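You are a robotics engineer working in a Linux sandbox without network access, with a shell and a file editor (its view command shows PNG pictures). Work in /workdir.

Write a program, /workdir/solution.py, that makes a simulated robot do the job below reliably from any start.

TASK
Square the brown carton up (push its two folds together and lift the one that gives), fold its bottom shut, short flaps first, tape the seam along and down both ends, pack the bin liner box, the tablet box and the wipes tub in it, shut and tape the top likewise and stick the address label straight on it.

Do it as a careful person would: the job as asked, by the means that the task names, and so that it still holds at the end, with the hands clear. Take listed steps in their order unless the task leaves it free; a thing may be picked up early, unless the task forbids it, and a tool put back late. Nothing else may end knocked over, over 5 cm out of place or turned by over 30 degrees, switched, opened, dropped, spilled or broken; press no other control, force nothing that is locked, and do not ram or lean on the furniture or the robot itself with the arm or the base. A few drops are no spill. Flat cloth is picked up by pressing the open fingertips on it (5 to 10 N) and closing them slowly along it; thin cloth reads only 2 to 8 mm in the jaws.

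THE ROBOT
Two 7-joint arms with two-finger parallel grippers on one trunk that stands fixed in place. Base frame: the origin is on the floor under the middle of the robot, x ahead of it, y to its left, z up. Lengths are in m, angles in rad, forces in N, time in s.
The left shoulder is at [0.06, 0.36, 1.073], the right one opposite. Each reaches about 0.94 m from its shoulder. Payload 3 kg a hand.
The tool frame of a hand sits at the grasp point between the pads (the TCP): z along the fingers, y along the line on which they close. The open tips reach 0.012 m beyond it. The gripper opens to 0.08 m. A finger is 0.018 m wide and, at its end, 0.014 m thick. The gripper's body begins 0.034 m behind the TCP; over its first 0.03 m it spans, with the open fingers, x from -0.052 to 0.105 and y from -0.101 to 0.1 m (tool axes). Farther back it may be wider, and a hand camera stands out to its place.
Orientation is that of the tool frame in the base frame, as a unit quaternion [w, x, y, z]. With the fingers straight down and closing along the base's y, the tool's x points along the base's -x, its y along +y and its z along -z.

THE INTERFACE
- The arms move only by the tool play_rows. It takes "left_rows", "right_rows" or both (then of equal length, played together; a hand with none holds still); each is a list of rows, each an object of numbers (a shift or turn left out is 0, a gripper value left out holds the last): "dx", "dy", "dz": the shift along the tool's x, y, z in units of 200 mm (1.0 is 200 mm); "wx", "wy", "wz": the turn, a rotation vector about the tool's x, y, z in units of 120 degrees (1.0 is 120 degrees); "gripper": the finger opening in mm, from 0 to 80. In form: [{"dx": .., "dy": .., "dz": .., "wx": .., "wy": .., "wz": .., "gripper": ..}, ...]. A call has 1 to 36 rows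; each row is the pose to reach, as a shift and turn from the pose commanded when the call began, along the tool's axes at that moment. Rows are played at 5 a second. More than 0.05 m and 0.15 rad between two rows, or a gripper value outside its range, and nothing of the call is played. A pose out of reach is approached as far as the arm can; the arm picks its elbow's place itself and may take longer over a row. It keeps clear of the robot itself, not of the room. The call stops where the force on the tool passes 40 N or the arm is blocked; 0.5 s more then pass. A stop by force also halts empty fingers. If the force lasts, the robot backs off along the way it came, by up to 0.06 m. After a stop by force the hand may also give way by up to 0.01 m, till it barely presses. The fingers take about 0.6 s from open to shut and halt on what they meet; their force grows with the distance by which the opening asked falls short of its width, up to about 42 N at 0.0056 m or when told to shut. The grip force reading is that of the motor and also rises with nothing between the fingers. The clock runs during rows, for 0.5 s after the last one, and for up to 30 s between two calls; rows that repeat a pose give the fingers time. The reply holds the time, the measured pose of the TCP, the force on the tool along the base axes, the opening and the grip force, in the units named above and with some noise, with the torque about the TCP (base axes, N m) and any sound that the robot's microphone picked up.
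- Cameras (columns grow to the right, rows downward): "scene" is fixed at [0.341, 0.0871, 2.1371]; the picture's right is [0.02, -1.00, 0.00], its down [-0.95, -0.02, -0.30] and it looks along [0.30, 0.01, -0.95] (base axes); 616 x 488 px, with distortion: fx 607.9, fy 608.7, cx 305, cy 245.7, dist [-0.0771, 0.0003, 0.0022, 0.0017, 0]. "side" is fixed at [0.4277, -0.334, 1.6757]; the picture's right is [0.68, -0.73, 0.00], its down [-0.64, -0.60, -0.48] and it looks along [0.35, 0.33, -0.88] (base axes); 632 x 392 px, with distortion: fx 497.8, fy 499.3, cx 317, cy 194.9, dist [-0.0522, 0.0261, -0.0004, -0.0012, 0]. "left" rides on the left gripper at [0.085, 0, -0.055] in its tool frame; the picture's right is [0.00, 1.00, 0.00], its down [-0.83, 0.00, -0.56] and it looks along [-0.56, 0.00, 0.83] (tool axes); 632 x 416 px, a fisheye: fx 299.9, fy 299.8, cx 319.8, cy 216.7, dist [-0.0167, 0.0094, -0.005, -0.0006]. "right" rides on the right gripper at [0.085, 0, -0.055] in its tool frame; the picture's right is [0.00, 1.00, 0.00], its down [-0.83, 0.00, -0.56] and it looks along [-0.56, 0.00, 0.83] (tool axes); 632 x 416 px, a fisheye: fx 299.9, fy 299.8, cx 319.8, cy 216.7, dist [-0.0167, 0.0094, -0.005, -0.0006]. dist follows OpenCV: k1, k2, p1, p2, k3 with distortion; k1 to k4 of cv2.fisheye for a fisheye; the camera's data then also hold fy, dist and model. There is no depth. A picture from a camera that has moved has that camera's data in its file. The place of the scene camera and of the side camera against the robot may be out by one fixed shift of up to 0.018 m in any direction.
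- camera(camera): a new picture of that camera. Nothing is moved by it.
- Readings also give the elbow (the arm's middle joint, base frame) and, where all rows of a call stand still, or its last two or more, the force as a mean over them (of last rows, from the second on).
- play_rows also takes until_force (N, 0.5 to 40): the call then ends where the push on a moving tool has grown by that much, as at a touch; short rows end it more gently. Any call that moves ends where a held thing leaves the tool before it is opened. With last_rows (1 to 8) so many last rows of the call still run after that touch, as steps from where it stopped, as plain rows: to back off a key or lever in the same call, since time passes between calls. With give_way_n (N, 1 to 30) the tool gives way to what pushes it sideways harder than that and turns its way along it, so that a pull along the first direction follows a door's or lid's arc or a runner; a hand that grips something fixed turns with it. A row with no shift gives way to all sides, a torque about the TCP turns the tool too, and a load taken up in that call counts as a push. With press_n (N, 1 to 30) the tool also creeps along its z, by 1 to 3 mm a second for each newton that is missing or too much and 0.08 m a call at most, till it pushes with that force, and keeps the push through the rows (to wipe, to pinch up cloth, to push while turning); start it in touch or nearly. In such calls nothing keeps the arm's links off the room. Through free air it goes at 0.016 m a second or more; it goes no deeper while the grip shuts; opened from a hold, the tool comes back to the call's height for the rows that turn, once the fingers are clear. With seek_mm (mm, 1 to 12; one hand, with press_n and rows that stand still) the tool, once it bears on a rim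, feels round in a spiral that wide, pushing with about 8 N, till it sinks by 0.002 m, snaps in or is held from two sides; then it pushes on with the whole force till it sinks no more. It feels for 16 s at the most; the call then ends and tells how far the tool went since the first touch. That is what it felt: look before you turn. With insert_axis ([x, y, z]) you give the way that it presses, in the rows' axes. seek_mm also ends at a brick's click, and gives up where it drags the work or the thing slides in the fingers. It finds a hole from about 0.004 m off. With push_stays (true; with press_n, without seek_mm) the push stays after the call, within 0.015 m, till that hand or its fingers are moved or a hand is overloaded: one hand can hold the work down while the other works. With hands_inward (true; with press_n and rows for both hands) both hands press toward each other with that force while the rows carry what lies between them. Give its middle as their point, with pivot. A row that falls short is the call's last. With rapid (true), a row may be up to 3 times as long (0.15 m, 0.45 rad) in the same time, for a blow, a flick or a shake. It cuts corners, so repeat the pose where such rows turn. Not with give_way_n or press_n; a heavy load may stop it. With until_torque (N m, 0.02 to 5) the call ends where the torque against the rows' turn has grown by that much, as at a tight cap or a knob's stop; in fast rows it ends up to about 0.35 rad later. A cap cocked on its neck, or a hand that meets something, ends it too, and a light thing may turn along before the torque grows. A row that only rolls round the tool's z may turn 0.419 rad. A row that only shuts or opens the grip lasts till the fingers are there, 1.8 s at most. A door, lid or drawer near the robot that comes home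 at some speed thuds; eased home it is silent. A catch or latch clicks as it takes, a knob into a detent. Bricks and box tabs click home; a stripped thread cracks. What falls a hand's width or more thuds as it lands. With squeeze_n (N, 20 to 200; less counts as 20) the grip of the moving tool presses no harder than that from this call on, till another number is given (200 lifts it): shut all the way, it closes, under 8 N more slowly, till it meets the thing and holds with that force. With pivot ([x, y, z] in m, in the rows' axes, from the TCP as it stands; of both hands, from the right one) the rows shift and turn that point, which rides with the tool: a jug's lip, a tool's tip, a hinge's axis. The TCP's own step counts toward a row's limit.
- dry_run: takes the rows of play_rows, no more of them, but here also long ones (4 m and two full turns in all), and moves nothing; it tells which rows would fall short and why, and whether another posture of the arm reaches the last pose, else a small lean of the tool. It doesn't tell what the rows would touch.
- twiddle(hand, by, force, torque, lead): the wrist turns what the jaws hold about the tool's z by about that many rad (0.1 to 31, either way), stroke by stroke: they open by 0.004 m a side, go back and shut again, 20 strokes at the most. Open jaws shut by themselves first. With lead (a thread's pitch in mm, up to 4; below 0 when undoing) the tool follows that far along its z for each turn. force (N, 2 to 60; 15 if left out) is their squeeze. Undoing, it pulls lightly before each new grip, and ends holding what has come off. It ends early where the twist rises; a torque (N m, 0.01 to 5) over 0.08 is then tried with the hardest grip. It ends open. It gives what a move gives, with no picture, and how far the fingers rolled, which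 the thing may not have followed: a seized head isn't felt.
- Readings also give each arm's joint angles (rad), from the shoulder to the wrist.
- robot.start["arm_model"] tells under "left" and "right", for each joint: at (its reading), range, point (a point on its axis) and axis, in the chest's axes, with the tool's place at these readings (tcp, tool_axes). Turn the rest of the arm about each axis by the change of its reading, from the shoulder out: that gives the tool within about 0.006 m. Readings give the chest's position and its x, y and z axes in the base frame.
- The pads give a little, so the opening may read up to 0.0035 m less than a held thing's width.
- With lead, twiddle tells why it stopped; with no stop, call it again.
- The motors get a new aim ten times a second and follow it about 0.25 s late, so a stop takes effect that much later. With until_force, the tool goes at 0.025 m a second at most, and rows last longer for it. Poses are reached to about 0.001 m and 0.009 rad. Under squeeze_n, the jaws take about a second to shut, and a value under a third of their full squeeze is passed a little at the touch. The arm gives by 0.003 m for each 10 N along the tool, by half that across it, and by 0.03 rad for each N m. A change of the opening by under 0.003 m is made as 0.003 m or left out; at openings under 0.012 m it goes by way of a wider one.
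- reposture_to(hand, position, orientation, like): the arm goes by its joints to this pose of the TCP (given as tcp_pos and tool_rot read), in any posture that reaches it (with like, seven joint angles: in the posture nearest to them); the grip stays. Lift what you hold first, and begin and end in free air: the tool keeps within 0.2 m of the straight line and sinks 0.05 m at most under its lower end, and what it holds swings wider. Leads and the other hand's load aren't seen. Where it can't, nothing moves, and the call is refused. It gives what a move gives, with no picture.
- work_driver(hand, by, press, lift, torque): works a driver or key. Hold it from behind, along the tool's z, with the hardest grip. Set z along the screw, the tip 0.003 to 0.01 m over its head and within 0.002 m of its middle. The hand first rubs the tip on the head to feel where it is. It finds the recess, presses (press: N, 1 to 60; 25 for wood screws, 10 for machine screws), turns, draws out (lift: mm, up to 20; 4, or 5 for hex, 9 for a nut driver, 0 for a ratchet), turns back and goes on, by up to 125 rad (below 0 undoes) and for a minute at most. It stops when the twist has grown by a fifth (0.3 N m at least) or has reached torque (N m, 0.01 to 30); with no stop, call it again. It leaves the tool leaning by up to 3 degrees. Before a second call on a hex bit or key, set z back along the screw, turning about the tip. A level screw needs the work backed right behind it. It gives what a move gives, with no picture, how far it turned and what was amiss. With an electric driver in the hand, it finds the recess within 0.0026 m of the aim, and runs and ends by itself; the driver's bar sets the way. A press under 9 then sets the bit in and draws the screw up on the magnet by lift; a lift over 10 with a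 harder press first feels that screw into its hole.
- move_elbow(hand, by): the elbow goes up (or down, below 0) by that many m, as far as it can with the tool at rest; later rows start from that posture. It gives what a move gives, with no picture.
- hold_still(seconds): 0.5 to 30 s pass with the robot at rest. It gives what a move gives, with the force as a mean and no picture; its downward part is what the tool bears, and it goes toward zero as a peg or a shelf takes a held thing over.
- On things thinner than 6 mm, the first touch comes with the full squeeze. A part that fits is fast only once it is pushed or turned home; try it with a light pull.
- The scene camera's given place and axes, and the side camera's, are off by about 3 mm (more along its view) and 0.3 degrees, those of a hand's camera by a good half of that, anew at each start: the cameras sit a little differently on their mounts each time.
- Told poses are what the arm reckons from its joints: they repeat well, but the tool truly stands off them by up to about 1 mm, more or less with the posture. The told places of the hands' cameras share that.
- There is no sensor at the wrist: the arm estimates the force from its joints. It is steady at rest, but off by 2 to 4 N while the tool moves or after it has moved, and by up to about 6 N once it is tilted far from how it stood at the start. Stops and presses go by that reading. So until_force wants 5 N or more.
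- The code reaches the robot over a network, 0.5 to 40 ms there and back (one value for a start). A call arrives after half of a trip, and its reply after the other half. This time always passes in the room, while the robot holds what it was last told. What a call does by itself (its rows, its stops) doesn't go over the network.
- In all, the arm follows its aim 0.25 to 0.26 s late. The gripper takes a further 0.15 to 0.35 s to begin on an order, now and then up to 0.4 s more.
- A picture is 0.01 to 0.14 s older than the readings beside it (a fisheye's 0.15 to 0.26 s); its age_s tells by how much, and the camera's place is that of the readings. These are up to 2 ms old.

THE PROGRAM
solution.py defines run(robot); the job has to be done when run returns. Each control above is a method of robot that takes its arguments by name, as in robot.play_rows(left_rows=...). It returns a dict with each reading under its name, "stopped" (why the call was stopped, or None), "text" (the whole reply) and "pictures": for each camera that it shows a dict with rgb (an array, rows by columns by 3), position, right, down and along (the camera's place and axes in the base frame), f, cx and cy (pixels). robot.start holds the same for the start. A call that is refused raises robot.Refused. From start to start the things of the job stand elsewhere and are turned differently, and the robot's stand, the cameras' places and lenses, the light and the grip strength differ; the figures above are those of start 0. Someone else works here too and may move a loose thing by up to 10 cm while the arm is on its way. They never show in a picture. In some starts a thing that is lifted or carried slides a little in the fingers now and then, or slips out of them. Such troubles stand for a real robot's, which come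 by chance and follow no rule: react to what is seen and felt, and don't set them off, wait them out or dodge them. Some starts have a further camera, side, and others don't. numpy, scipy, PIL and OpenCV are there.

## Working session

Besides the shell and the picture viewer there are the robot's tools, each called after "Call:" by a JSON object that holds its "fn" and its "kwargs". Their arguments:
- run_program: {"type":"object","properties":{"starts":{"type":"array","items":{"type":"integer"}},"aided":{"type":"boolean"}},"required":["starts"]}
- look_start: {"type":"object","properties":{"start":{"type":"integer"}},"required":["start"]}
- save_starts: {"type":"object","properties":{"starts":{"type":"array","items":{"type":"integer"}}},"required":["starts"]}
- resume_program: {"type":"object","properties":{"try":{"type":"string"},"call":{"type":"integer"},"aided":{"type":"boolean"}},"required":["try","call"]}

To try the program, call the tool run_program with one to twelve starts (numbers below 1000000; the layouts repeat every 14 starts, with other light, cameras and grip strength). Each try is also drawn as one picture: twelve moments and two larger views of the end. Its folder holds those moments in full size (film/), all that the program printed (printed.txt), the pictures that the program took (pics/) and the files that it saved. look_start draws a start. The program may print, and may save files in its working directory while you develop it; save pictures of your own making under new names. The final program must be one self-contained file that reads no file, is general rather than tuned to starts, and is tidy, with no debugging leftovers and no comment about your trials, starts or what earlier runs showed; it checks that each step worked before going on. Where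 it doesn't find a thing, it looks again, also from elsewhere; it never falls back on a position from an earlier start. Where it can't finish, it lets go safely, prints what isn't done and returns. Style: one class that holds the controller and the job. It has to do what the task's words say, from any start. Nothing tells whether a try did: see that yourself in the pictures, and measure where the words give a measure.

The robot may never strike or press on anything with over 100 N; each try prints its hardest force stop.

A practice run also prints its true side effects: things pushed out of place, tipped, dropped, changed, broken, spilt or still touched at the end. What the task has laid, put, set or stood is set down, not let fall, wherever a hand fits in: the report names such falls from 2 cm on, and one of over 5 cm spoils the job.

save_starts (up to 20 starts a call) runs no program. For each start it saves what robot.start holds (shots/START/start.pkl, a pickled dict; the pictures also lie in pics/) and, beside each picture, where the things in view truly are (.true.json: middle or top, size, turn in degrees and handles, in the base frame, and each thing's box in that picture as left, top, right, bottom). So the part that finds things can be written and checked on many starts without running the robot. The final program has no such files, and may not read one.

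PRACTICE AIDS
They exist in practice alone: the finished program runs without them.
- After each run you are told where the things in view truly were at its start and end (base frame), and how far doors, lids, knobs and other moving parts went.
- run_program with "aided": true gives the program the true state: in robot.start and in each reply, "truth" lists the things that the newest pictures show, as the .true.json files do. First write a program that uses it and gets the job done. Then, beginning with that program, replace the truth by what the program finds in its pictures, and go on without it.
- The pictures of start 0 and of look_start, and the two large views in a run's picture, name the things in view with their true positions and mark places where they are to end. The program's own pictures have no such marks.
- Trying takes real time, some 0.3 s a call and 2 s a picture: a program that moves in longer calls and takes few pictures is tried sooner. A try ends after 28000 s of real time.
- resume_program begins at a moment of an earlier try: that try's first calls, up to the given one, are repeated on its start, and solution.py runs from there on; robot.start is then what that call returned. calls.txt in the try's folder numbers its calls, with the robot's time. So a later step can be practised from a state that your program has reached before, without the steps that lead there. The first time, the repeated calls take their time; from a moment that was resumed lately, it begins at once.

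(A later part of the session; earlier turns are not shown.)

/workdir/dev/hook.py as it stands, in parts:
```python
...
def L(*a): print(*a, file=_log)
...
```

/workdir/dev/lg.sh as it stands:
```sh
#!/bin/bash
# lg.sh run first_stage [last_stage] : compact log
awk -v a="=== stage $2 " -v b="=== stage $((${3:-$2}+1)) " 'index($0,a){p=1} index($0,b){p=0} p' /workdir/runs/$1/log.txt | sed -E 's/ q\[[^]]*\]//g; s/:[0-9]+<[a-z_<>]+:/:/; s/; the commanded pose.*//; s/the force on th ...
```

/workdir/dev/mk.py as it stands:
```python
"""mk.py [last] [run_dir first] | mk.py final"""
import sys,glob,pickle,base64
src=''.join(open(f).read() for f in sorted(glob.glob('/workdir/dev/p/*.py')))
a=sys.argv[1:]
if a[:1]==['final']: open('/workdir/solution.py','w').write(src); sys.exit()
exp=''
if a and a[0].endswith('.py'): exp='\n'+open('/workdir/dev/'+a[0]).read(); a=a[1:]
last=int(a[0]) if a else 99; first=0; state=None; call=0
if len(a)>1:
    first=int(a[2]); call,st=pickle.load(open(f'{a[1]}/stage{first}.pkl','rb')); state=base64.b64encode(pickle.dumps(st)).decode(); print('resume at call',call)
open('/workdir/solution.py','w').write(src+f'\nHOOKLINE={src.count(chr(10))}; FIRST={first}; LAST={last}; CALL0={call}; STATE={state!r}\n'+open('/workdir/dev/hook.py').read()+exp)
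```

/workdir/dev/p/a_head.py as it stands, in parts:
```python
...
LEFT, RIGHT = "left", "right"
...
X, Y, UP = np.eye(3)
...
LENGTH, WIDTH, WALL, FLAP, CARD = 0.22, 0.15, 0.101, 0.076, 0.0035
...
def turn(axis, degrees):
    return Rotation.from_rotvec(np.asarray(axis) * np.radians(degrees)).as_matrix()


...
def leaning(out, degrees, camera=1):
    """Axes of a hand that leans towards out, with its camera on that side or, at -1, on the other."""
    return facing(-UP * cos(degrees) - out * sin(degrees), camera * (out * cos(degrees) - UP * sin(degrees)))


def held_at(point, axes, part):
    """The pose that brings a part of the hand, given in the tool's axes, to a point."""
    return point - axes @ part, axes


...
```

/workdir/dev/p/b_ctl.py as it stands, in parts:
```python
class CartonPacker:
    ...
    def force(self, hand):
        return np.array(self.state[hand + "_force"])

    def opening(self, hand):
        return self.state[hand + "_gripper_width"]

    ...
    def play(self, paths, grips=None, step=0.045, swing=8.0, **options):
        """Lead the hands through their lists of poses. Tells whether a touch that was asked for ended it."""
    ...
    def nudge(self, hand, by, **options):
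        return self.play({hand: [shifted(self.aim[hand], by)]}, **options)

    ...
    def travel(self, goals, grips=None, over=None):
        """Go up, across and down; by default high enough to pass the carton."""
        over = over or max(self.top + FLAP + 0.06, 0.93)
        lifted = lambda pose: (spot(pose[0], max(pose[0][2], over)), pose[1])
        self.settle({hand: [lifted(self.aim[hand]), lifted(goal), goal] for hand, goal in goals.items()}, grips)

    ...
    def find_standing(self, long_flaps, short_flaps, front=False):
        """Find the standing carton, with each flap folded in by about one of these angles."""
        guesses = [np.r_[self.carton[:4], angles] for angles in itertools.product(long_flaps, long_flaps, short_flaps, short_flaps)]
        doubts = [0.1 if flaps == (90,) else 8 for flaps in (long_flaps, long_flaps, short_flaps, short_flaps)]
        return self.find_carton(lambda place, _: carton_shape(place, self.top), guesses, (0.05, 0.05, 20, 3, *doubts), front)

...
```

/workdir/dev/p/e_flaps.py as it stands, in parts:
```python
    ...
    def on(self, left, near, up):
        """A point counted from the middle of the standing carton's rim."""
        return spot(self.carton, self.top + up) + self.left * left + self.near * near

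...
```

View /workdir/runs/050_start35/film.png

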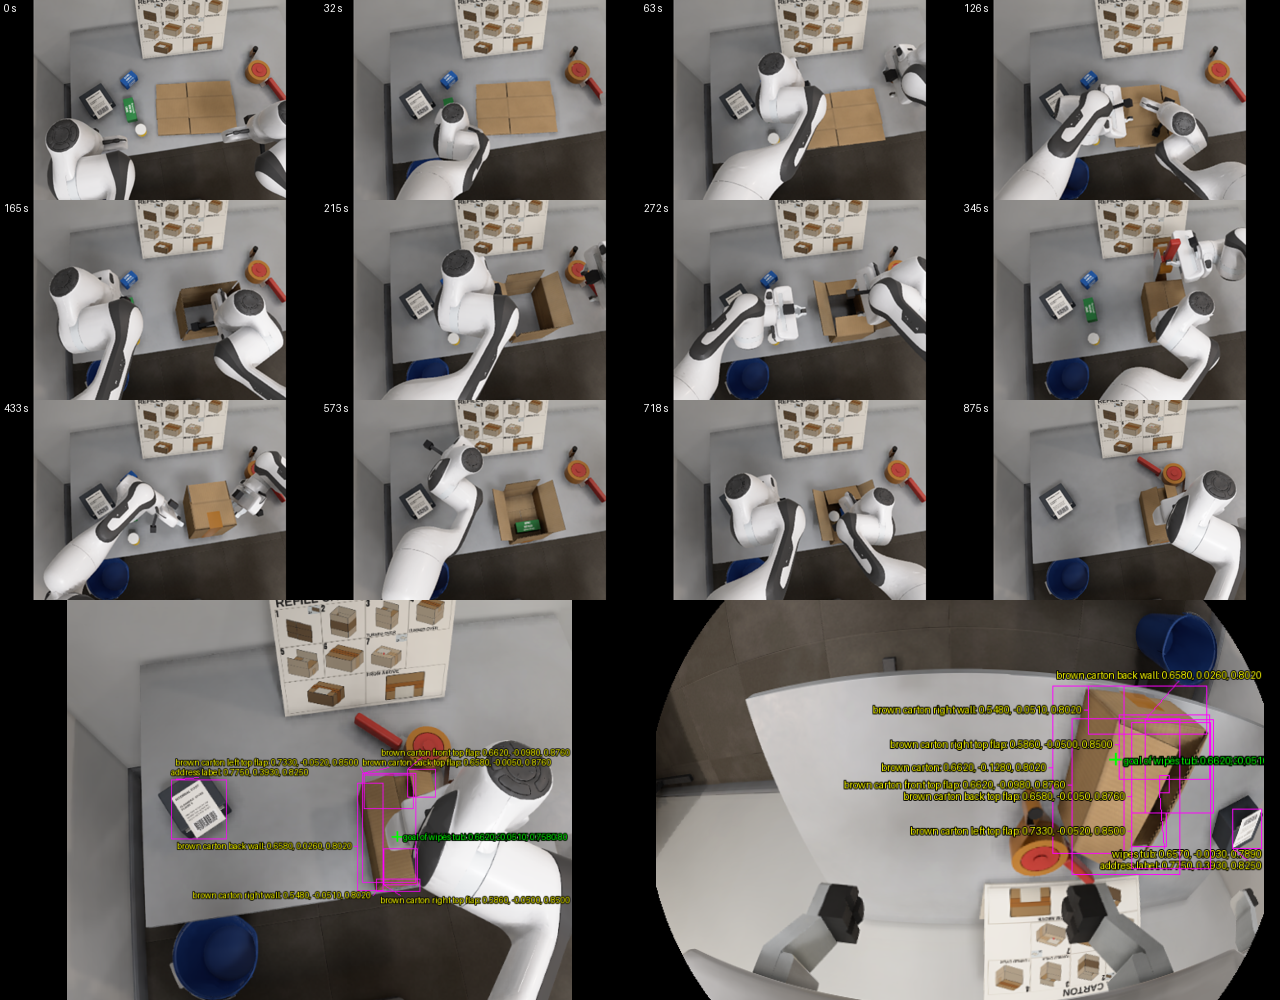

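```bash
cd /workdir
cat > dev/x_edge.py <<'E'
def experiment(job):
    job.find_standing((-42,), (0,)); job.nudge(LEFT, job.left * 0.1)
    for end in (1, -1):
        def pose(y0, dz):
            axes = turn(job.left, -18 * (end < 0)) @ turn(UP, 18) @ leaning(-job.left, 12, -1)
            return held_at(job.on(-0.012, end * (LENGTH + CARD) / 2, FLAP - 0.004 + dz), axes, (-0.009, y0 * end, 0.012))
        job.travel({RIGHT: pose(0, 0.01)}, {RIGHT: 0}, over=job.top + FLAP + 0.05)
        for y0 in (0, -0.004, 0.004, -0.008, 0.008, -0.012, 0.012):
            job.play({RIGHT: [pose(y0, 0.008)] * 3}); f0 = job.force(RIGHT); o = f'EDGE end {end} y0 {y0*1000:.0f}'
            for dz in (0.001, -0.001, -0.003, -0.005):
                job.play({RIGHT: [pose(y0, dz)] * 3}); f = job.force(RIGHT) - f0; o += f' | {dz*1000:.0f}: in {f @ job.near * end:.1f} z {f[2]:.1f}'
            L(o + f' w{job.opening(RIGHT)*1000:.1f}'); job.play({RIGHT: [pose(y0, 0.008)]})
    job.find_standing((-42,), (0,))
E
python3 dev/mk.py x_edge.py 6 runs/050_start33 6; grep HOLD runs/050_start35/log.txt; for s in 35 36; do dev/lg.sh 050_start$s 6 | grep FIT; done;  dev/lg.sh 050_start35 13 | grep FIT
```

```text
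resume at call 91
   HOLD True [58.0 1.8 -0.3] sc 0.99
   HOLD True [58.0 2.0 -0.6] sc 0.97
   FIT ('[664.0 -61.3]', '[0.2 0.0 -42.3 -43.2 -0.5 0.8]') sc 0.95
   FIT ('[662.9 -61.4]', '[0.1 -1.8 -42.9 -43.1 62.0 62.0]') sc 0.93
   FIT ('[666.4 -46.8]', '[0.4 -0.3 -43.4 -40.9 0.3 1.4]') sc 0.92
   FIT ('[669.9 -47.4]', '[0.5 -2.1 -43.6 -40.2 62.0 62.0]') sc 0.88
   FIT ('[657.6 -61.0]', '[-1.1 1.5 -42.7 -42.7 1.0 0.7]') sc 0.96
   FIT ('[658.7 -62.0]', '[0.1 0.7 -42.6 -42.7 62.0 62.0]') sc 0.94
```

Call:
{"fn": "resume_program", "kwargs": {"try": "050_start33", "call": 91, "aided": true}}

```text
start 33: the program ran to its end; ended at 316 s after 93 calls; force stops 0; side effects: none; picture: runs/051_start33/film.png
truly, at the start (base frame, m): brown carton middle [0.705, 0.005, 0.752], turned -93.0 degrees; bin liner box middle [0.695, 0.293, 0.772], turned 153.0 degrees; brown carton inside top [0.661, 0.008, 0.828], turned -93.0 degrees; tablet box middle [0.928, 0.144, 0.775], turned 61.0 degrees; wipes tub middle [0.607, 0.204, 0.785], turned -92.0 degrees; address label middle [0.857, 0.331, 0.825], turned -60.0 degrees; brown carton back wall middle [0.697, -0.145, 0.761], turned to 178.0 degrees (shut 90.0, open 0.0); brown carton back bottom flap middle [0.608, -0.14, 0.761], turned to 0.0 degrees (shut 90.0, open 0.0); brown carton right wall middle [0.695, -0.18, 0.754], turned to 2.0 degrees (shut 90.0, open 0.0); brown carton right bottom flap middle [0.61, -0.175, 0.754], turned to -0.0 degrees (shut 90.0, open 0.0); brown carton back top flap middle [0.786, -0.15, 0.761], turned to 0.0 degrees (shut 90.0, open 0.0); brown carton right top flap middle [0.78, -0.184, 0.754], turned to -0.0 degrees (shut 90.0, open 0.0); brown carton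 left bottom flap middle [0.623, 0.045, 0.758], turned to 0.0 degrees (shut 90.0, open 0.0); brown carton front bottom flap middle [0.617, 0.01, 0.752], turned to 0.0 degrees (shut 90.0, open 0.0); brown carton left wall middle [0.707, 0.04, 0.758], turned to 2.0 degrees (shut 90.0, open 0.0); brown carton front top flap middle [0.794, 0.0, 0.752], turned to 0.0 degrees (shut 90.0, open 0.0)
truly, at the end (base frame, m): brown carton middle [0.667, -0.139, 0.876], turned 1.0 degrees; bin liner box middle [0.695, 0.293, 0.772], turned 153.0 degrees; brown carton inside top [0.666, -0.062, 0.921], turned 1.0 degrees; tablet box middle [0.928, 0.144, 0.775], turned 61.0 degrees; wipes tub middle [0.601, 0.41, 0.785], turned -92.0 degrees; address label middle [0.857, 0.331, 0.825], turned -60.0 degrees; brown carton front bottom flap middle [0.667, -0.165, 0.955], turned to -42.7 degrees (shut 90.0, open 0.0); brown carton back bottom flap middle [0.665, 0.041, 0.955], turned to -43.0 degrees (shut 90.0, open 0.0); brown carton back wall middle [0.666, 0.015, 0.876], turned to 90.2 degrees (shut 90.0, open 0.0); brown carton left bottom flap middle [0.555, -0.063, 0.961], turned to 0.5 degrees (shut 90.0, open 0.0); brown carton right bottom flap middle [0.778, -0.061, 0.961], turned to 0.8 degrees (shut 90.0, open 0.0); brown carton left wall middle [0.555, -0.063, 0.876], turned to 89.8 degrees (shut 90.0, open 0.0); brown carton right wall middle [0.778, -0.061, 0.876], turned to 89.8 degrees (shut 90.0, open 0.0); brown carton front top flap middle [0.667, -0.139, 0.788], turned to 0.7 degrees (shut 90.0, open 0.0); brown carton back top flap middle [0.666, 0.014, 0.788], turned to 0.4 degrees (shut 90.0, open 0.0); brown carton left top flap middle [0.555, -0.063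, 0.792], turned to -0.0 degrees (shut 90.0, open 0.0)
truly, parts that move: brown carton back wall turns from 90 (shut) to 0 (open) degrees: 178 at the start, 45.6 to 178 on the way, 90.2 at the end; brown carton back bottom flap turns from 90 (shut) to 0 (open) degrees: 0 at the start, -75 to 0 on the way, -43 at the end; brown carton right wall turns from 90 (shut) to 0 (open) degrees: 2 at the start, 2 to 134.4 on the way, 89.8 at the end; brown carton right bottom flap turns from 90 (shut) to 0 (open) degrees: -0 at the start, -0.2 to 1.1 on the way, 0.8 at the end; brown carton back top flap turns from 90 (shut) to 0 (open) degrees: 0 at the start, 0 to 0.6 on the way, 0.4 at the end; brown carton right top flap turns from 90 (shut) to 0 (open) degrees: -0 at the start, -0 to -0 on the way, -0 at the end; brown carton left bottom flap turns from 90 (shut) to 0 (open) degrees: 0 at the start, -0.2 to 1.6 on the way, 0.5 at the end; brown carton front bottom flap turns from 90 (shut) to 0 (open) degrees: 0 at the start, -74.6 to 0.1 on the way, -42.7 at the end
The carton is packed, taped and labelled.
```

```bash
cd /workdir; grep EDGE runs/051_start33/log.txt; ls runs | tail -5
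```

```text
EDGE end 1 y0 0 | 1: in 0.1 z 2.0 | -1: in 0.3 z 5.7 | -3: in 0.4 z 8.8 | -5: in 0.3 z 12.4 w0.0
EDGE end 1 y0 -4 | 1: in -1.1 z -0.3 | -1: in -1.2 z 2.9 | -3: in -0.8 z 6.1 | -5: in -1.2 z 10.5 w0.0
EDGE end 1 y0 4 | 1: in 0.3 z 1.1 | -1: in 0.6 z 4.6 | -3: in 0.2 z 8.3 | -5: in -0.2 z 11.7 w0.0
EDGE end 1 y0 -8 | 1: in 1.1 z 0.0 | -1: in 0.7 z 4.2 | -3: in 0.8 z 7.7 | -5: in -0.2 z 8.7 w0.0
EDGE end 1 y0 8 | 1: in -0.3 z 0.4 | -1: in 0.5 z 3.9 | -3: in 1.0 z 7.7 | -5: in 0.2 z 8.9 w0.0
EDGE end 1 y0 -12 | 1: in -1.2 z 1.3 | -1: in -0.6 z 4.6 | -3: in -0.0 z 7.6 | -5: in -0.0 z 9.6 w0.0
EDGE end 1 y0 12 | 1: in 0.9 z 0.6 | -1: in 1.3 z 4.1 | -3: in 0.2 z 7.0 | -5: in 0.0 z 8.9 w0.0
EDGE end -1 y0 0 | 1: in -0.9 z 2.4 | -1: in -1.3 z 4.8 | -3: in -1.0 z 7.3 | -5: in -1.8 z 10.3 w0.0
EDGE end -1 y0 -4 | 1: in 0.5 z 1.5 | -1: in 0.3 z 3.7 | -3: in -0.3 z 6.7 | -5: in -0.3 z 8.9 w0.0
EDGE end -1 y0 4 | 1: in 0.6 z 1.7 | -1: in 0.9 z 4.1 | -3: in 0.4 z 6.8 | -5: in 0.7 z 8.5 w0.0
EDGE end -1 y0 -8 | 1: in -1.1 z 2.9 | -1: in -0.8 z 5.0 | -3: in -1.3 z 7.7 | -5: in -0.9 z 8.9 w0.0
EDGE end -1 y0 8 | 1: in -0.4 z 1.0 | -1: in -0.7 z 3.8 | -3: in -0.7 z 6.1 | -5: in -0.4 z 8.1 w0.0
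EDGE end -1 y0 -12 | 1: in 1.7 z 1.4 | -1: in 0.5 z 3.5 | -3: in 0.9 z 5.8 | -5: in 0.8 z 8.8 w0.0
EDGE end -1 y0 12 | 1: in 1.1 z 1.1 | -1: in 1.1 z 4.1 | -3: in 0.4 z 5.0 | -5: in 0.3 z 7.3 w0.0
049_start36
050_start33
050_start35
050_start36
051_start33
```

```bash
cd /workdir/dev; cat p/a_head.py
```

```text
"""Square, tape, pack, shut and label a carton with two arms and their hand cameras.

Lengths are in metres and angles in degrees. A pose is a pair (position, axes) in the base frame.
A place on the table is an array (x, y, yaw, ...).
"""
import itertools

import cv2
import numpy as np
from scipy.spatial.transform import Rotation

LEFT, RIGHT = "left", "right"
SIDE = {LEFT: 1, RIGHT: -1}
X, Y, UP = np.eye(3)
DOWN = np.diag([-1.0, 1.0, -1.0])
TABLE = 0.75
BENCH_X = 0.66

# The carton, measured between its creases.
LENGTH, WIDTH, WALL, FLAP, CARD = 0.22, 0.15, 0.101, 0.076, 0.0035
HALF_LENGTH, HALF_WIDTH, HALF_TUBE = LENGTH / 2 + CARD, WIDTH / 2 + CARD, WALL / 2 + FLAP

# Colours as (hue, tolerance of the hue, least saturation).
COLOURS = {"brown": (32, 12, 0.21), "red": (0, 14, 0.4),
           "green": (135, 30, 0.33), "blue": (215, 22, 0.36), "yellow": (52, 9, 0.42)}
LINER, TABLET, TUB, LABEL, GUN = "bin liner box", "tablet box", "wipes tub", "address label", "tape gun"
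SIZES = {LINER: (0.105, 0.045, 0.045), TABLET: (0.075, 0.042, 0.05), TUB: (0.048, 0.048, 0.071),
         LABEL: (0.114, 0.076, 0.075)}
# How each is packed: left, near, lean of the hand, tilt of the thing, the edge it lands on, depth of the floor.
PACKING = {LINER: (-0.012, 0.053, 24, 27, 0.0225, 0.095), TABLET: (-0.028, -0.013, 28, -7, -0.021, 0.099),
           TUB: (0.039, 0.0, 0, 0, 0.024, 0.099)}
# The tape gun in its own axes (ahead, left, up, from the handle's middle), and how the hand takes it.
ROLLER, GUN_HOLD = np.array([0.235, -0.034, 0.001]), np.array([0.058, 0.001, 0.0])
TONES = {LINER: "green", TABLET: "blue", TUB: "tub", LABEL: "label", GUN: "red"}


def unit(v):
    return np.asarray(v, float) / np.linalg.norm(v)


def sin(degrees):
    return np.sin(np.radians(degrees))


def cos(degrees):
    return np.cos(np.radians(degrees))


def heading(yaw):
    return np.array([cos(yaw), sin(yaw), 0.0])


def wrap(degrees, period=360):
    return (degrees + period / 2) % period - period / 2


def spot(place, z=TABLE):
    return np.array([place[0], place[1], z])


def turn(axis, degrees):
    return Rotation.from_rotvec(np.asarray(axis) * np.radians(degrees)).as_matrix()


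def facing(z, x):
    """Axes with the given z and with x as near to the given one as it can be."""
    z = unit(z)
    x = unit(x - z * np.dot(x, z))
    return np.column_stack([x, np.cross(z, x), z])


def shifted(pose, by):
    return pose[0] + by, pose[1]


def split(hand, axes):
    """Axes as a lean from straight down and a twist within the range of that hand's wrist."""
    _, _, z, w = Rotation.from_matrix(axes @ DOWN).as_quat()
    twist = SIDE[hand] * (110 - (110 - SIDE[hand] * np.degrees(2 * np.arctan2(z, w))) % 360)
    lean = Rotation.from_matrix(axes @ DOWN @ turn(UP, -twist)).as_rotvec(degrees=True)
    return np.array([lean[0], lean[1], twist])


def join(angles):
    return Rotation.from_rotvec([angles[0], angles[1], 0], degrees=True).as_matrix() @ turn(UP, angles[2]) @ DOWN


def block(centre, *edges):
    """The corners of the solid that these three edges span."""
    return centre + np.array(list(itertools.product((-0.5, 0.5), repeat=3))) @ np.array(edges)


def drum(foot, radius, height):
    ring = foot + radius * np.array([heading(a) for a in range(0, 360, 12)])
    return np.vstack([ring, ring + UP * height])


def thing_shape(name, place):
    """The convex solids that show the colour of a thing."""
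    ahead, left = heading(place[2]), heading(place[2] + 90)
    if name == GUN:
        return [block(spot(place, 0.779) + ahead * 0.005, ahead * 0.13, left * 0.022, UP * 0.03),
                drum(spot(place, 0.808) + ahead * 0.126 + left * 0.025, 0.035, 0.001)]
    length, width, height = SIZES[name]
    if name == TUB:
        return [np.vstack([drum(spot(place), 0.022, 0), drum(spot(place, TABLE + height - 0.01), width / 2, 0.01)])]
    if name == LABEL:
        return [block(spot(place, TABLE + height), ahead * length, left * width, UP * 0.0004)]
    return [block(spot(place, TABLE + height / 2), ahead * length, left * width, UP * height)]


def handle_shape(hold, pose):
    """The gun's handle in a hand; hold is where the hand is along and above it, its pitch, and two sideways errors."""
    axes = pose[1] @ DOWN @ turn(Y, -hold[2]) @ turn(UP, hold[4])
    middle = pose[0] + axes @ (0.0105 - hold[0], hold[3], -hold[1])
    sizes = ((0.124, 0.022, 0.021), (0.124, 0.016, 0.029), (0.13, 0.016, 0.021))
    return [np.vstack([block(middle, *(axes * size).T) for size in sizes])]


def tube_shape(place):
    """The lying carton; place holds its middle, the way to the fold that gives and how far it is opened."""
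    across, axis = heading(place[2]), heading(place[2] + 90)
    rise, face = across * cos(place[3]) + UP * sin(place[3]), across * sin(place[3]) - UP * cos(place[3])
    middle = spot(place, TABLE + CARD) + UP * WIDTH / 2 * sin(place[3])
    solids = []
    for side in (1, -1):
        for way, span, out, offset, reach in ((across, LENGTH, UP, rise * WIDTH, HALF_TUBE),
                                              (rise, WIDTH, face, across * LENGTH, HALF_TUBE - 0.004)):
            centre = middle + side * (offset + out * CARD) / 2
            solids += [block(centre, way * span, axis * WALL, out * CARD),
                       block(centre, way * (span - 0.006), axis * 2 * reach, out * CARD)]
    return solids


def carton_shape(place, top):
    """The standing carton; place holds its middle, yaw and shear and how far four flaps are folded in."""
    ahead, left = heading(place[2]), heading(place[2] + 90 + place[3])
    solids = [block(spot(place, (TABLE + top) / 2), ahead * 2 * HALF_LENGTH, left * 2 * HALF_WIDTH, UP * (top - TABLE))]
    flaps = [(left, WIDTH, ahead * 0.214, 0), (-left, WIDTH, ahead * 0.214, 0),
             (ahead, LENGTH, left * 0.144, 0.004), (-ahead, LENGTH, left * 0.144, 0.004)]
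    for (out, span, crease, sunk), angle in zip(flaps, place[4:]):
        leaf, face = UP * cos(angle) - out * sin(angle), UP * sin(angle) + out * cos(angle)
        hinge = spot(place, top - sunk) + out * (span + CARD) / 2
        solids.append(block(hinge + leaf * FLAP / 2, crease, leaf * FLAP, face * CARD))
    return solids


def rays(picture, pixels):
    """Directions in the base frame that these pixels of a fisheye picture look along."""
    offset = (np.asarray(pixels, float) - (picture["cx"], picture["cy"])) / (picture["f"], picture["fy"])
    radius = angle = np.hypot(*offset.T) + 1e-9
    for _ in range(5):
        angle = radius / np.polyval([*picture["dist"][::-1], 1], angle ** 2)
    local = np.column_stack([offset * (np.sin(angle) / radius)[:, None], np.cos(angle)])
    return local @ picture["axes"]


def pixels_of(picture, points):
    local = (points - picture["position"]) @ picture["axes"].T
    radius = np.hypot(*local[:, :2].T) + 1e-9
    angle = np.arctan2(radius, local[:, 2])
    scale = angle * np.polyval([*picture["dist"][::-1], 1], angle ** 2) / radius
    return local[:, :2] * scale[:, None] * (picture["f"], picture["fy"]) + (picture["cx"], picture["cy"])


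def ground(picture, pixels, z):
    """Where these pixels meet the level plane at height z."""
    direction = rays(picture, pixels)
    return picture["position"] + direction * ((z - picture["position"][2]) / np.minimum(direction[:, 2:], -1e-6))


def develop(picture):
    """Add white-balanced colours to a picture, and the part that the hand itself doesn't hide."""
    rgb = cv2.GaussianBlur(picture["rgb"].astype(np.float32), (0, 0), 0.7) + 1
    level = rgb.mean(2, keepdims=True)
    grey = (level[..., 0] > 0.7 * np.percentile(level, 60)) & (np.abs(rgb / level - 1).max(2) < 0.15)
    rows, columns = np.indices(grey.shape)
    below, aside = rows - picture["cy"], np.abs(columns - picture["cx"])
    free = (np.hypot(below, aside) < 300) & (below < 170) & ((below < 62) | (aside < 88)) & (rows > 1)
    hsv = cv2.cvtColor(rgb / np.median(rgb[grey], 0), cv2.COLOR_RGB2HSV)
    axes = np.array([picture["right"], picture["down"], picture["along"]])
    return {**picture, "axes": axes, "hsv": hsv, "free": free}


def remounted(picture, mount):
    """The picture with its camera turned and shifted on its mount."""
    return {**picture, "position": picture["position"] + mount[3:] @ picture["axes"],
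            "axes": Rotation.from_rotvec(mount[:3], degrees=True).as_matrix() @ picture["axes"]}


def filled(mask, least=30):
    """The convex hulls of the larger patches of a mask."""
    result = np.zeros(mask.shape, np.uint8)
    for contour in cv2.findContours(mask.astype(np.uint8), cv2.RETR_EXTERNAL, cv2.CHAIN_APPROX_SIMPLE)[0]:
        if cv2.contourArea(contour) > least:
            cv2.fillConvexPoly(result, cv2.convexHull(contour), 1)
    return result > 0


def paint(picture, colour):
    """The mask of a colour. The label is what is pale on the dark feeder, the tub what is yellow and the lid beside it."""
    hue, saturation, value = cv2.split(picture["hsv"])
    pale = (saturation < 0.15) & (value > 0.5)
    if colour == "pale":
        return pale
    if colour == "label":
        rows, columns = np.nonzero(picture["free"] & (value < 0.45) & (saturation < 0.55))
        over = on_table(ground(picture, np.column_stack([columns, rows]), TABLE))
        dark = np.zeros(hue.shape, bool)
        dark[rows[over], columns[over]] = True
        return filled(dark, 1200) & pale & (value > 0.8)
    if colour == "tub":
        side = filled(paint(picture, "yellow"))
        distance = cv2.distanceTransform(np.uint8(~side), cv2.DIST_L2, 3)
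        near, around = (pale & (distance < reach) for reach in (30, 90))
        if not near.any():
            return side
        tub = cv2.erode(np.uint8(side | (near & (value > 0.95 * np.percentile(value[near], 95)))), np.ones((3, 3)))
        rest = cv2.erode(np.uint8(~side & (~pale | (distance > 130) | (value < np.median(value[around])))), np.ones((7, 7)))
        return filled(cv2.watershed(cv2.GaussianBlur(picture["rgb"], (0, 0), 0.7), np.int32(2 * tub + rest)) == 2)
    middle, tolerance, least = COLOURS[colour]
    least += 0.28 * np.maximum(0.9 - value, 0) * (colour == "brown")
    return (np.abs(wrap(hue - middle)) < tolerance) & (saturation > least) & (value > 0.16)


def sample(picture, points):
    """Hue, saturation and value where these points show."""
    pixels = np.float32(pixels_of(picture, np.array(points)))
    return cv2.remap(picture["hsv"], pixels[None], None, cv2.INTER_LINEAR)[0].T


def on_table(points):
    return (points[..., 0] > 0.52) & (points[..., 0] < 1.25) & (points[..., 1] > -0.75) & (points[..., 1] < 0.56)


def patches(picture, mask, z):
    """The middles of the largest patches of a mask that lie over the table, if they are at height z."""
    _, _, stats, middles = cv2.connectedComponentsWithStats((mask & picture["free"]).astype(np.uint8))
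    order = [i for i in np.argsort(-stats[:, cv2.CC_STAT_AREA]) if i and stats[i, cv2.CC_STAT_AREA] > 60]
    points = ground(picture, middles[order].reshape(-1, 2), z)
    return points[on_table(points)][:2]


def miss(picture, directions, solids):
    """By how many pixels each direction misses the solids; below zero inside their outline."""
    least = np.ones(len(directions))
    for corners in solids:
        seen = corners - picture["position"]
        local = seen @ facing(seen.mean(0), picture["axes"][0])
        ring = seen[cv2.convexHull((local[:, :2] / local[:, 2:]).astype(np.float32), returnPoints=False)[:, 0]]
        normals = np.cross(ring, np.roll(ring, 1, 0))
        normals /= np.linalg.norm(normals, axis=1, keepdims=True) + 1e-12
        least = np.minimum(least, (directions @ normals.T).max(1))
    return least * picture["f"]


def match(pictures, masks, shape, guesses, spread, reach=25):
    """Fit the outline of shape(place, picture) to the masks. Gives the best place and its score, up to 1."""
    views = []
    for picture, mask in zip(pictures, masks):
        contours = cv2.findContours(mask.astype(np.uint8), cv2.RETR_EXTERNAL, cv2.CHAIN_APPROX_NONE)[0]
        contours = [c for c in contours if len(c) > 24]
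        solid = cv2.drawContours(np.zeros(mask.shape, np.uint8), contours, -1, 1, cv2.FILLED)
        edge = np.vstack([np.zeros((0, 2), int)] + [c[::2, 0] for c in contours])
        grid = np.argwhere(picture["free"][::3, ::3])[:, ::-1] * 3
        views.append((picture, rays(picture, edge[picture["free"][edge[:, 1], edge[:, 0]]]),
                      rays(picture, grid), solid[grid[:, 1], grid[:, 0]]))

    def errors(place, margin, near):
        return np.concatenate([miss(p, edge, shape(place, p)) for p, edge in near]) + 0.5 + 0.3 * margin

    def refine(guess):
        near = [(p, edge[np.abs(miss(p, edge, shape(guess, p))) < 60]) for p, edge, _, _ in views]
        change, nudges = np.zeros(len(guess) + 1), np.eye(len(guess) + 1)
        for scale in np.geomspace(reach, 1.2, 16):
            error, *nudged = [errors(guess + c[:-1] * spread, c[-1], near) for c in (change, *(change + 0.01 * nudges))]
            slopes = (np.array(nudged) - error) / 0.01
            weighted = slopes * 0.1 / (1 + (error / scale) ** 2) ** 2
            change -= np.linalg.solve(weighted @ slopes.T + nudges, weighted @ error + change)
        return guess + change[:-1] * spread

    def score(place):
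        gaps = np.concatenate([miss(p, grid, shape(place, p)) for p, _, grid, _ in views])
        shown = np.concatenate([view[3] for view in views])
        inner, outer = shown[(gaps < -1.5) & (gaps > -8)], shown[(gaps > 1.5) & (gaps < 8)]
        return inner.mean() - outer.mean() if min(len(inner), len(outer)) > 15 else 0.0

    places = [refine(guess) for guess in np.array(guesses, float)]
    return max([(None, 0.0)] + [(place, score(place)) for place in places], key=lambda result: result[1])


def lattice(*limits):
    return np.array(list(itertools.product(*(np.linspace(a, b, int((b - a) / 0.012) + 2) for a, b in limits))))


BODY = np.vstack([lattice((-0.021, 0.021), (-0.101, 0.101), (-0.05, -0.034)),
                  lattice((-0.03, 0.03), (-0.101, 0.101), (-0.105, -0.055)),
                  lattice((-0.052, -0.028), (-0.016, 0.016), (-0.078, -0.045)),
                  lattice((0.07, 0.105), (-0.012, 0.012), (-0.08, -0.048)),
                  *(drum(-UP * z, 0.046, -0.02) for z in (0.11, 0.15, 0.19))])
FINGER = np.vstack([lattice((-0.009, 0.009), (0, 0.014), (-0.01, 0.012)),
                    lattice((-0.009, 0.009), (0, 0.026), (-0.034, -0.016))])


def hand_points(pose, opening):
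    finger = FINGER + Y * opening / 2
    return pose[0] + np.vstack([BODY, finger, finger * (1, -1, 1)]) @ pose[1].T


def footprints(name, place):
    """Upright boxes (middle, yaw, half length, half width, height) that hold a thing."""
    if name == GUN:
        parts = [(0.005, 0, 0.066, 0.012, 0.045), (0.126, 0.025, 0.05, 0.05, 0.06), (0.2, -0.01, 0.05, 0.04, 0.06)]
    elif name == LABEL:
        parts = [(0.015, 0, 0.073, 0.06, 0.078)]
    else:
        parts = [(0, 0, SIZES[name][0] / 2, SIZES[name][1] / 2, SIZES[name][2])]
    return [(spot(place) + heading(place[2]) * u + heading(place[2] + 90) * v, place[2], *rest) for u, v, *rest in parts]


def room(points, boxes):
    """The least distance of the points from the boxes; below zero if one is inside."""
    least = 1.0
    for middle, yaw, half_length, half_width, height in boxes:
        local = (points - middle) @ turn(UP, yaw)
        beyond = np.column_stack([np.abs(local[:, :2]), local[:, 2]]) - (half_length, half_width, height)
        least = min(least, (np.linalg.norm(np.maximum(beyond, 0), axis=1) + np.minimum(beyond.max(1), 0)).min())
    return least


def stretch(hand, pose):
    """How far the wrist is from the shoulder in this pose; the arm is straight at 0.72."""
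    wrist = pose[0] - 0.21 * pose[1][:, 2] - (0.06, 0.36 * SIDE[hand], 1.073)
    local = wrist @ pose[1]
    return np.hypot(np.hypot(*local[:2]) - 0.088, local[2])


def leaning(out, degrees, camera=1):
    """Axes of a hand that leans towards out, with its camera on that side or, at -1, on the other."""
    return facing(-UP * cos(degrees) - out * sin(degrees), camera * (out * cos(degrees) - UP * sin(degrees)))


def held_at(point, axes, part):
    """The pose that brings a part of the hand, given in the tool's axes, to a point."""
    return point - axes @ part, axes


def touching(point, normal, axes):
    """The pose that sets the foremost corners of the shut fingertips on a point of a face."""
    corners = np.array([(x, y, 0.012) for x in (-0.009, 0.009) for y in (-0.014, 0.014)])
    depth = corners @ axes.T @ normal
    return held_at(point, axes, corners[depth < depth.min() + 1e-4].mean(0))


def backstop_pose(fold, across, lean, height=None):
    """The open fingertips stand against the fold of the lying carton that doesn't give."""
    height = 0.002 + 0.018 * sin(lean) if height is None else height
    return held_at(fold + UP * height, leaning(-across, lean, -1), (0.009, 0, 0.012))


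def hook_pose(fold, across, angle, inset=0.0):
    """One open finger hooks the fold that gives, with the carton opened by this angle."""
    ahead = np.cross(UP, across) * -np.sign(across[1])
    lean, radius = np.interp(angle, (6, 25), (18, 26)), WIDTH - inset
    along, back = ahead * sin(lean) - UP * cos(lean), -ahead * cos(lean) - UP * sin(lean)
    x, outward = back * cos(28) - across * sin(28), across * cos(28) + back * sin(28)
    reach = LENGTH + radius * cos(angle) + CARD * sin(angle) * (angle < 90)
    height = radius * sin(angle) + np.interp(angle, (15, 40), (0.01, 0.007)) - 0.08 * sin(28) * sin(lean)
    return fold + across * reach + UP * height - x * 0.009 - outward * 0.04 - along * 0.012, facing(along, x)


def clasp_poses(middle, axis, half_span, pitch, lean):
    """The fingertips of both hands face each other along the axis, pitched about it."""
    return {hand: held_at(middle + axis * side * half_span, turn(axis, pitch) @ leaning(axis * side, lean), (-0.009, 0, 0.012))
            for hand, side in SIDE.items()}


def grasp_pose(name, place, grip):
    """A grip is (twist against the thing, lean, sideways tilt, shift along the thing, depth below its top)."""
    twist, lean, tilt, shift, depth = grip
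    along = heading(place[2] + twist)
    return spot(place, TABLE + SIZES[name][2] - depth) + along * shift, turn(along, tilt) @ leaning(along, lean, -1)


def grip_width(name, grip):
    return SIZES[name][0 if grip[0] % 180 == 90 else 1]


def label_pose(tips, ahead, pitch):
    return held_at(tips, facing(ahead * cos(pitch) - UP * sin(pitch), np.cross(UP, ahead)), (0, 0, 0.012))


def tries(trouble, count=3):
    """Count attempts; a loop over them that isn't left early ends in this trouble."""
    yield from range(count)
    raise RuntimeError(trouble)
```

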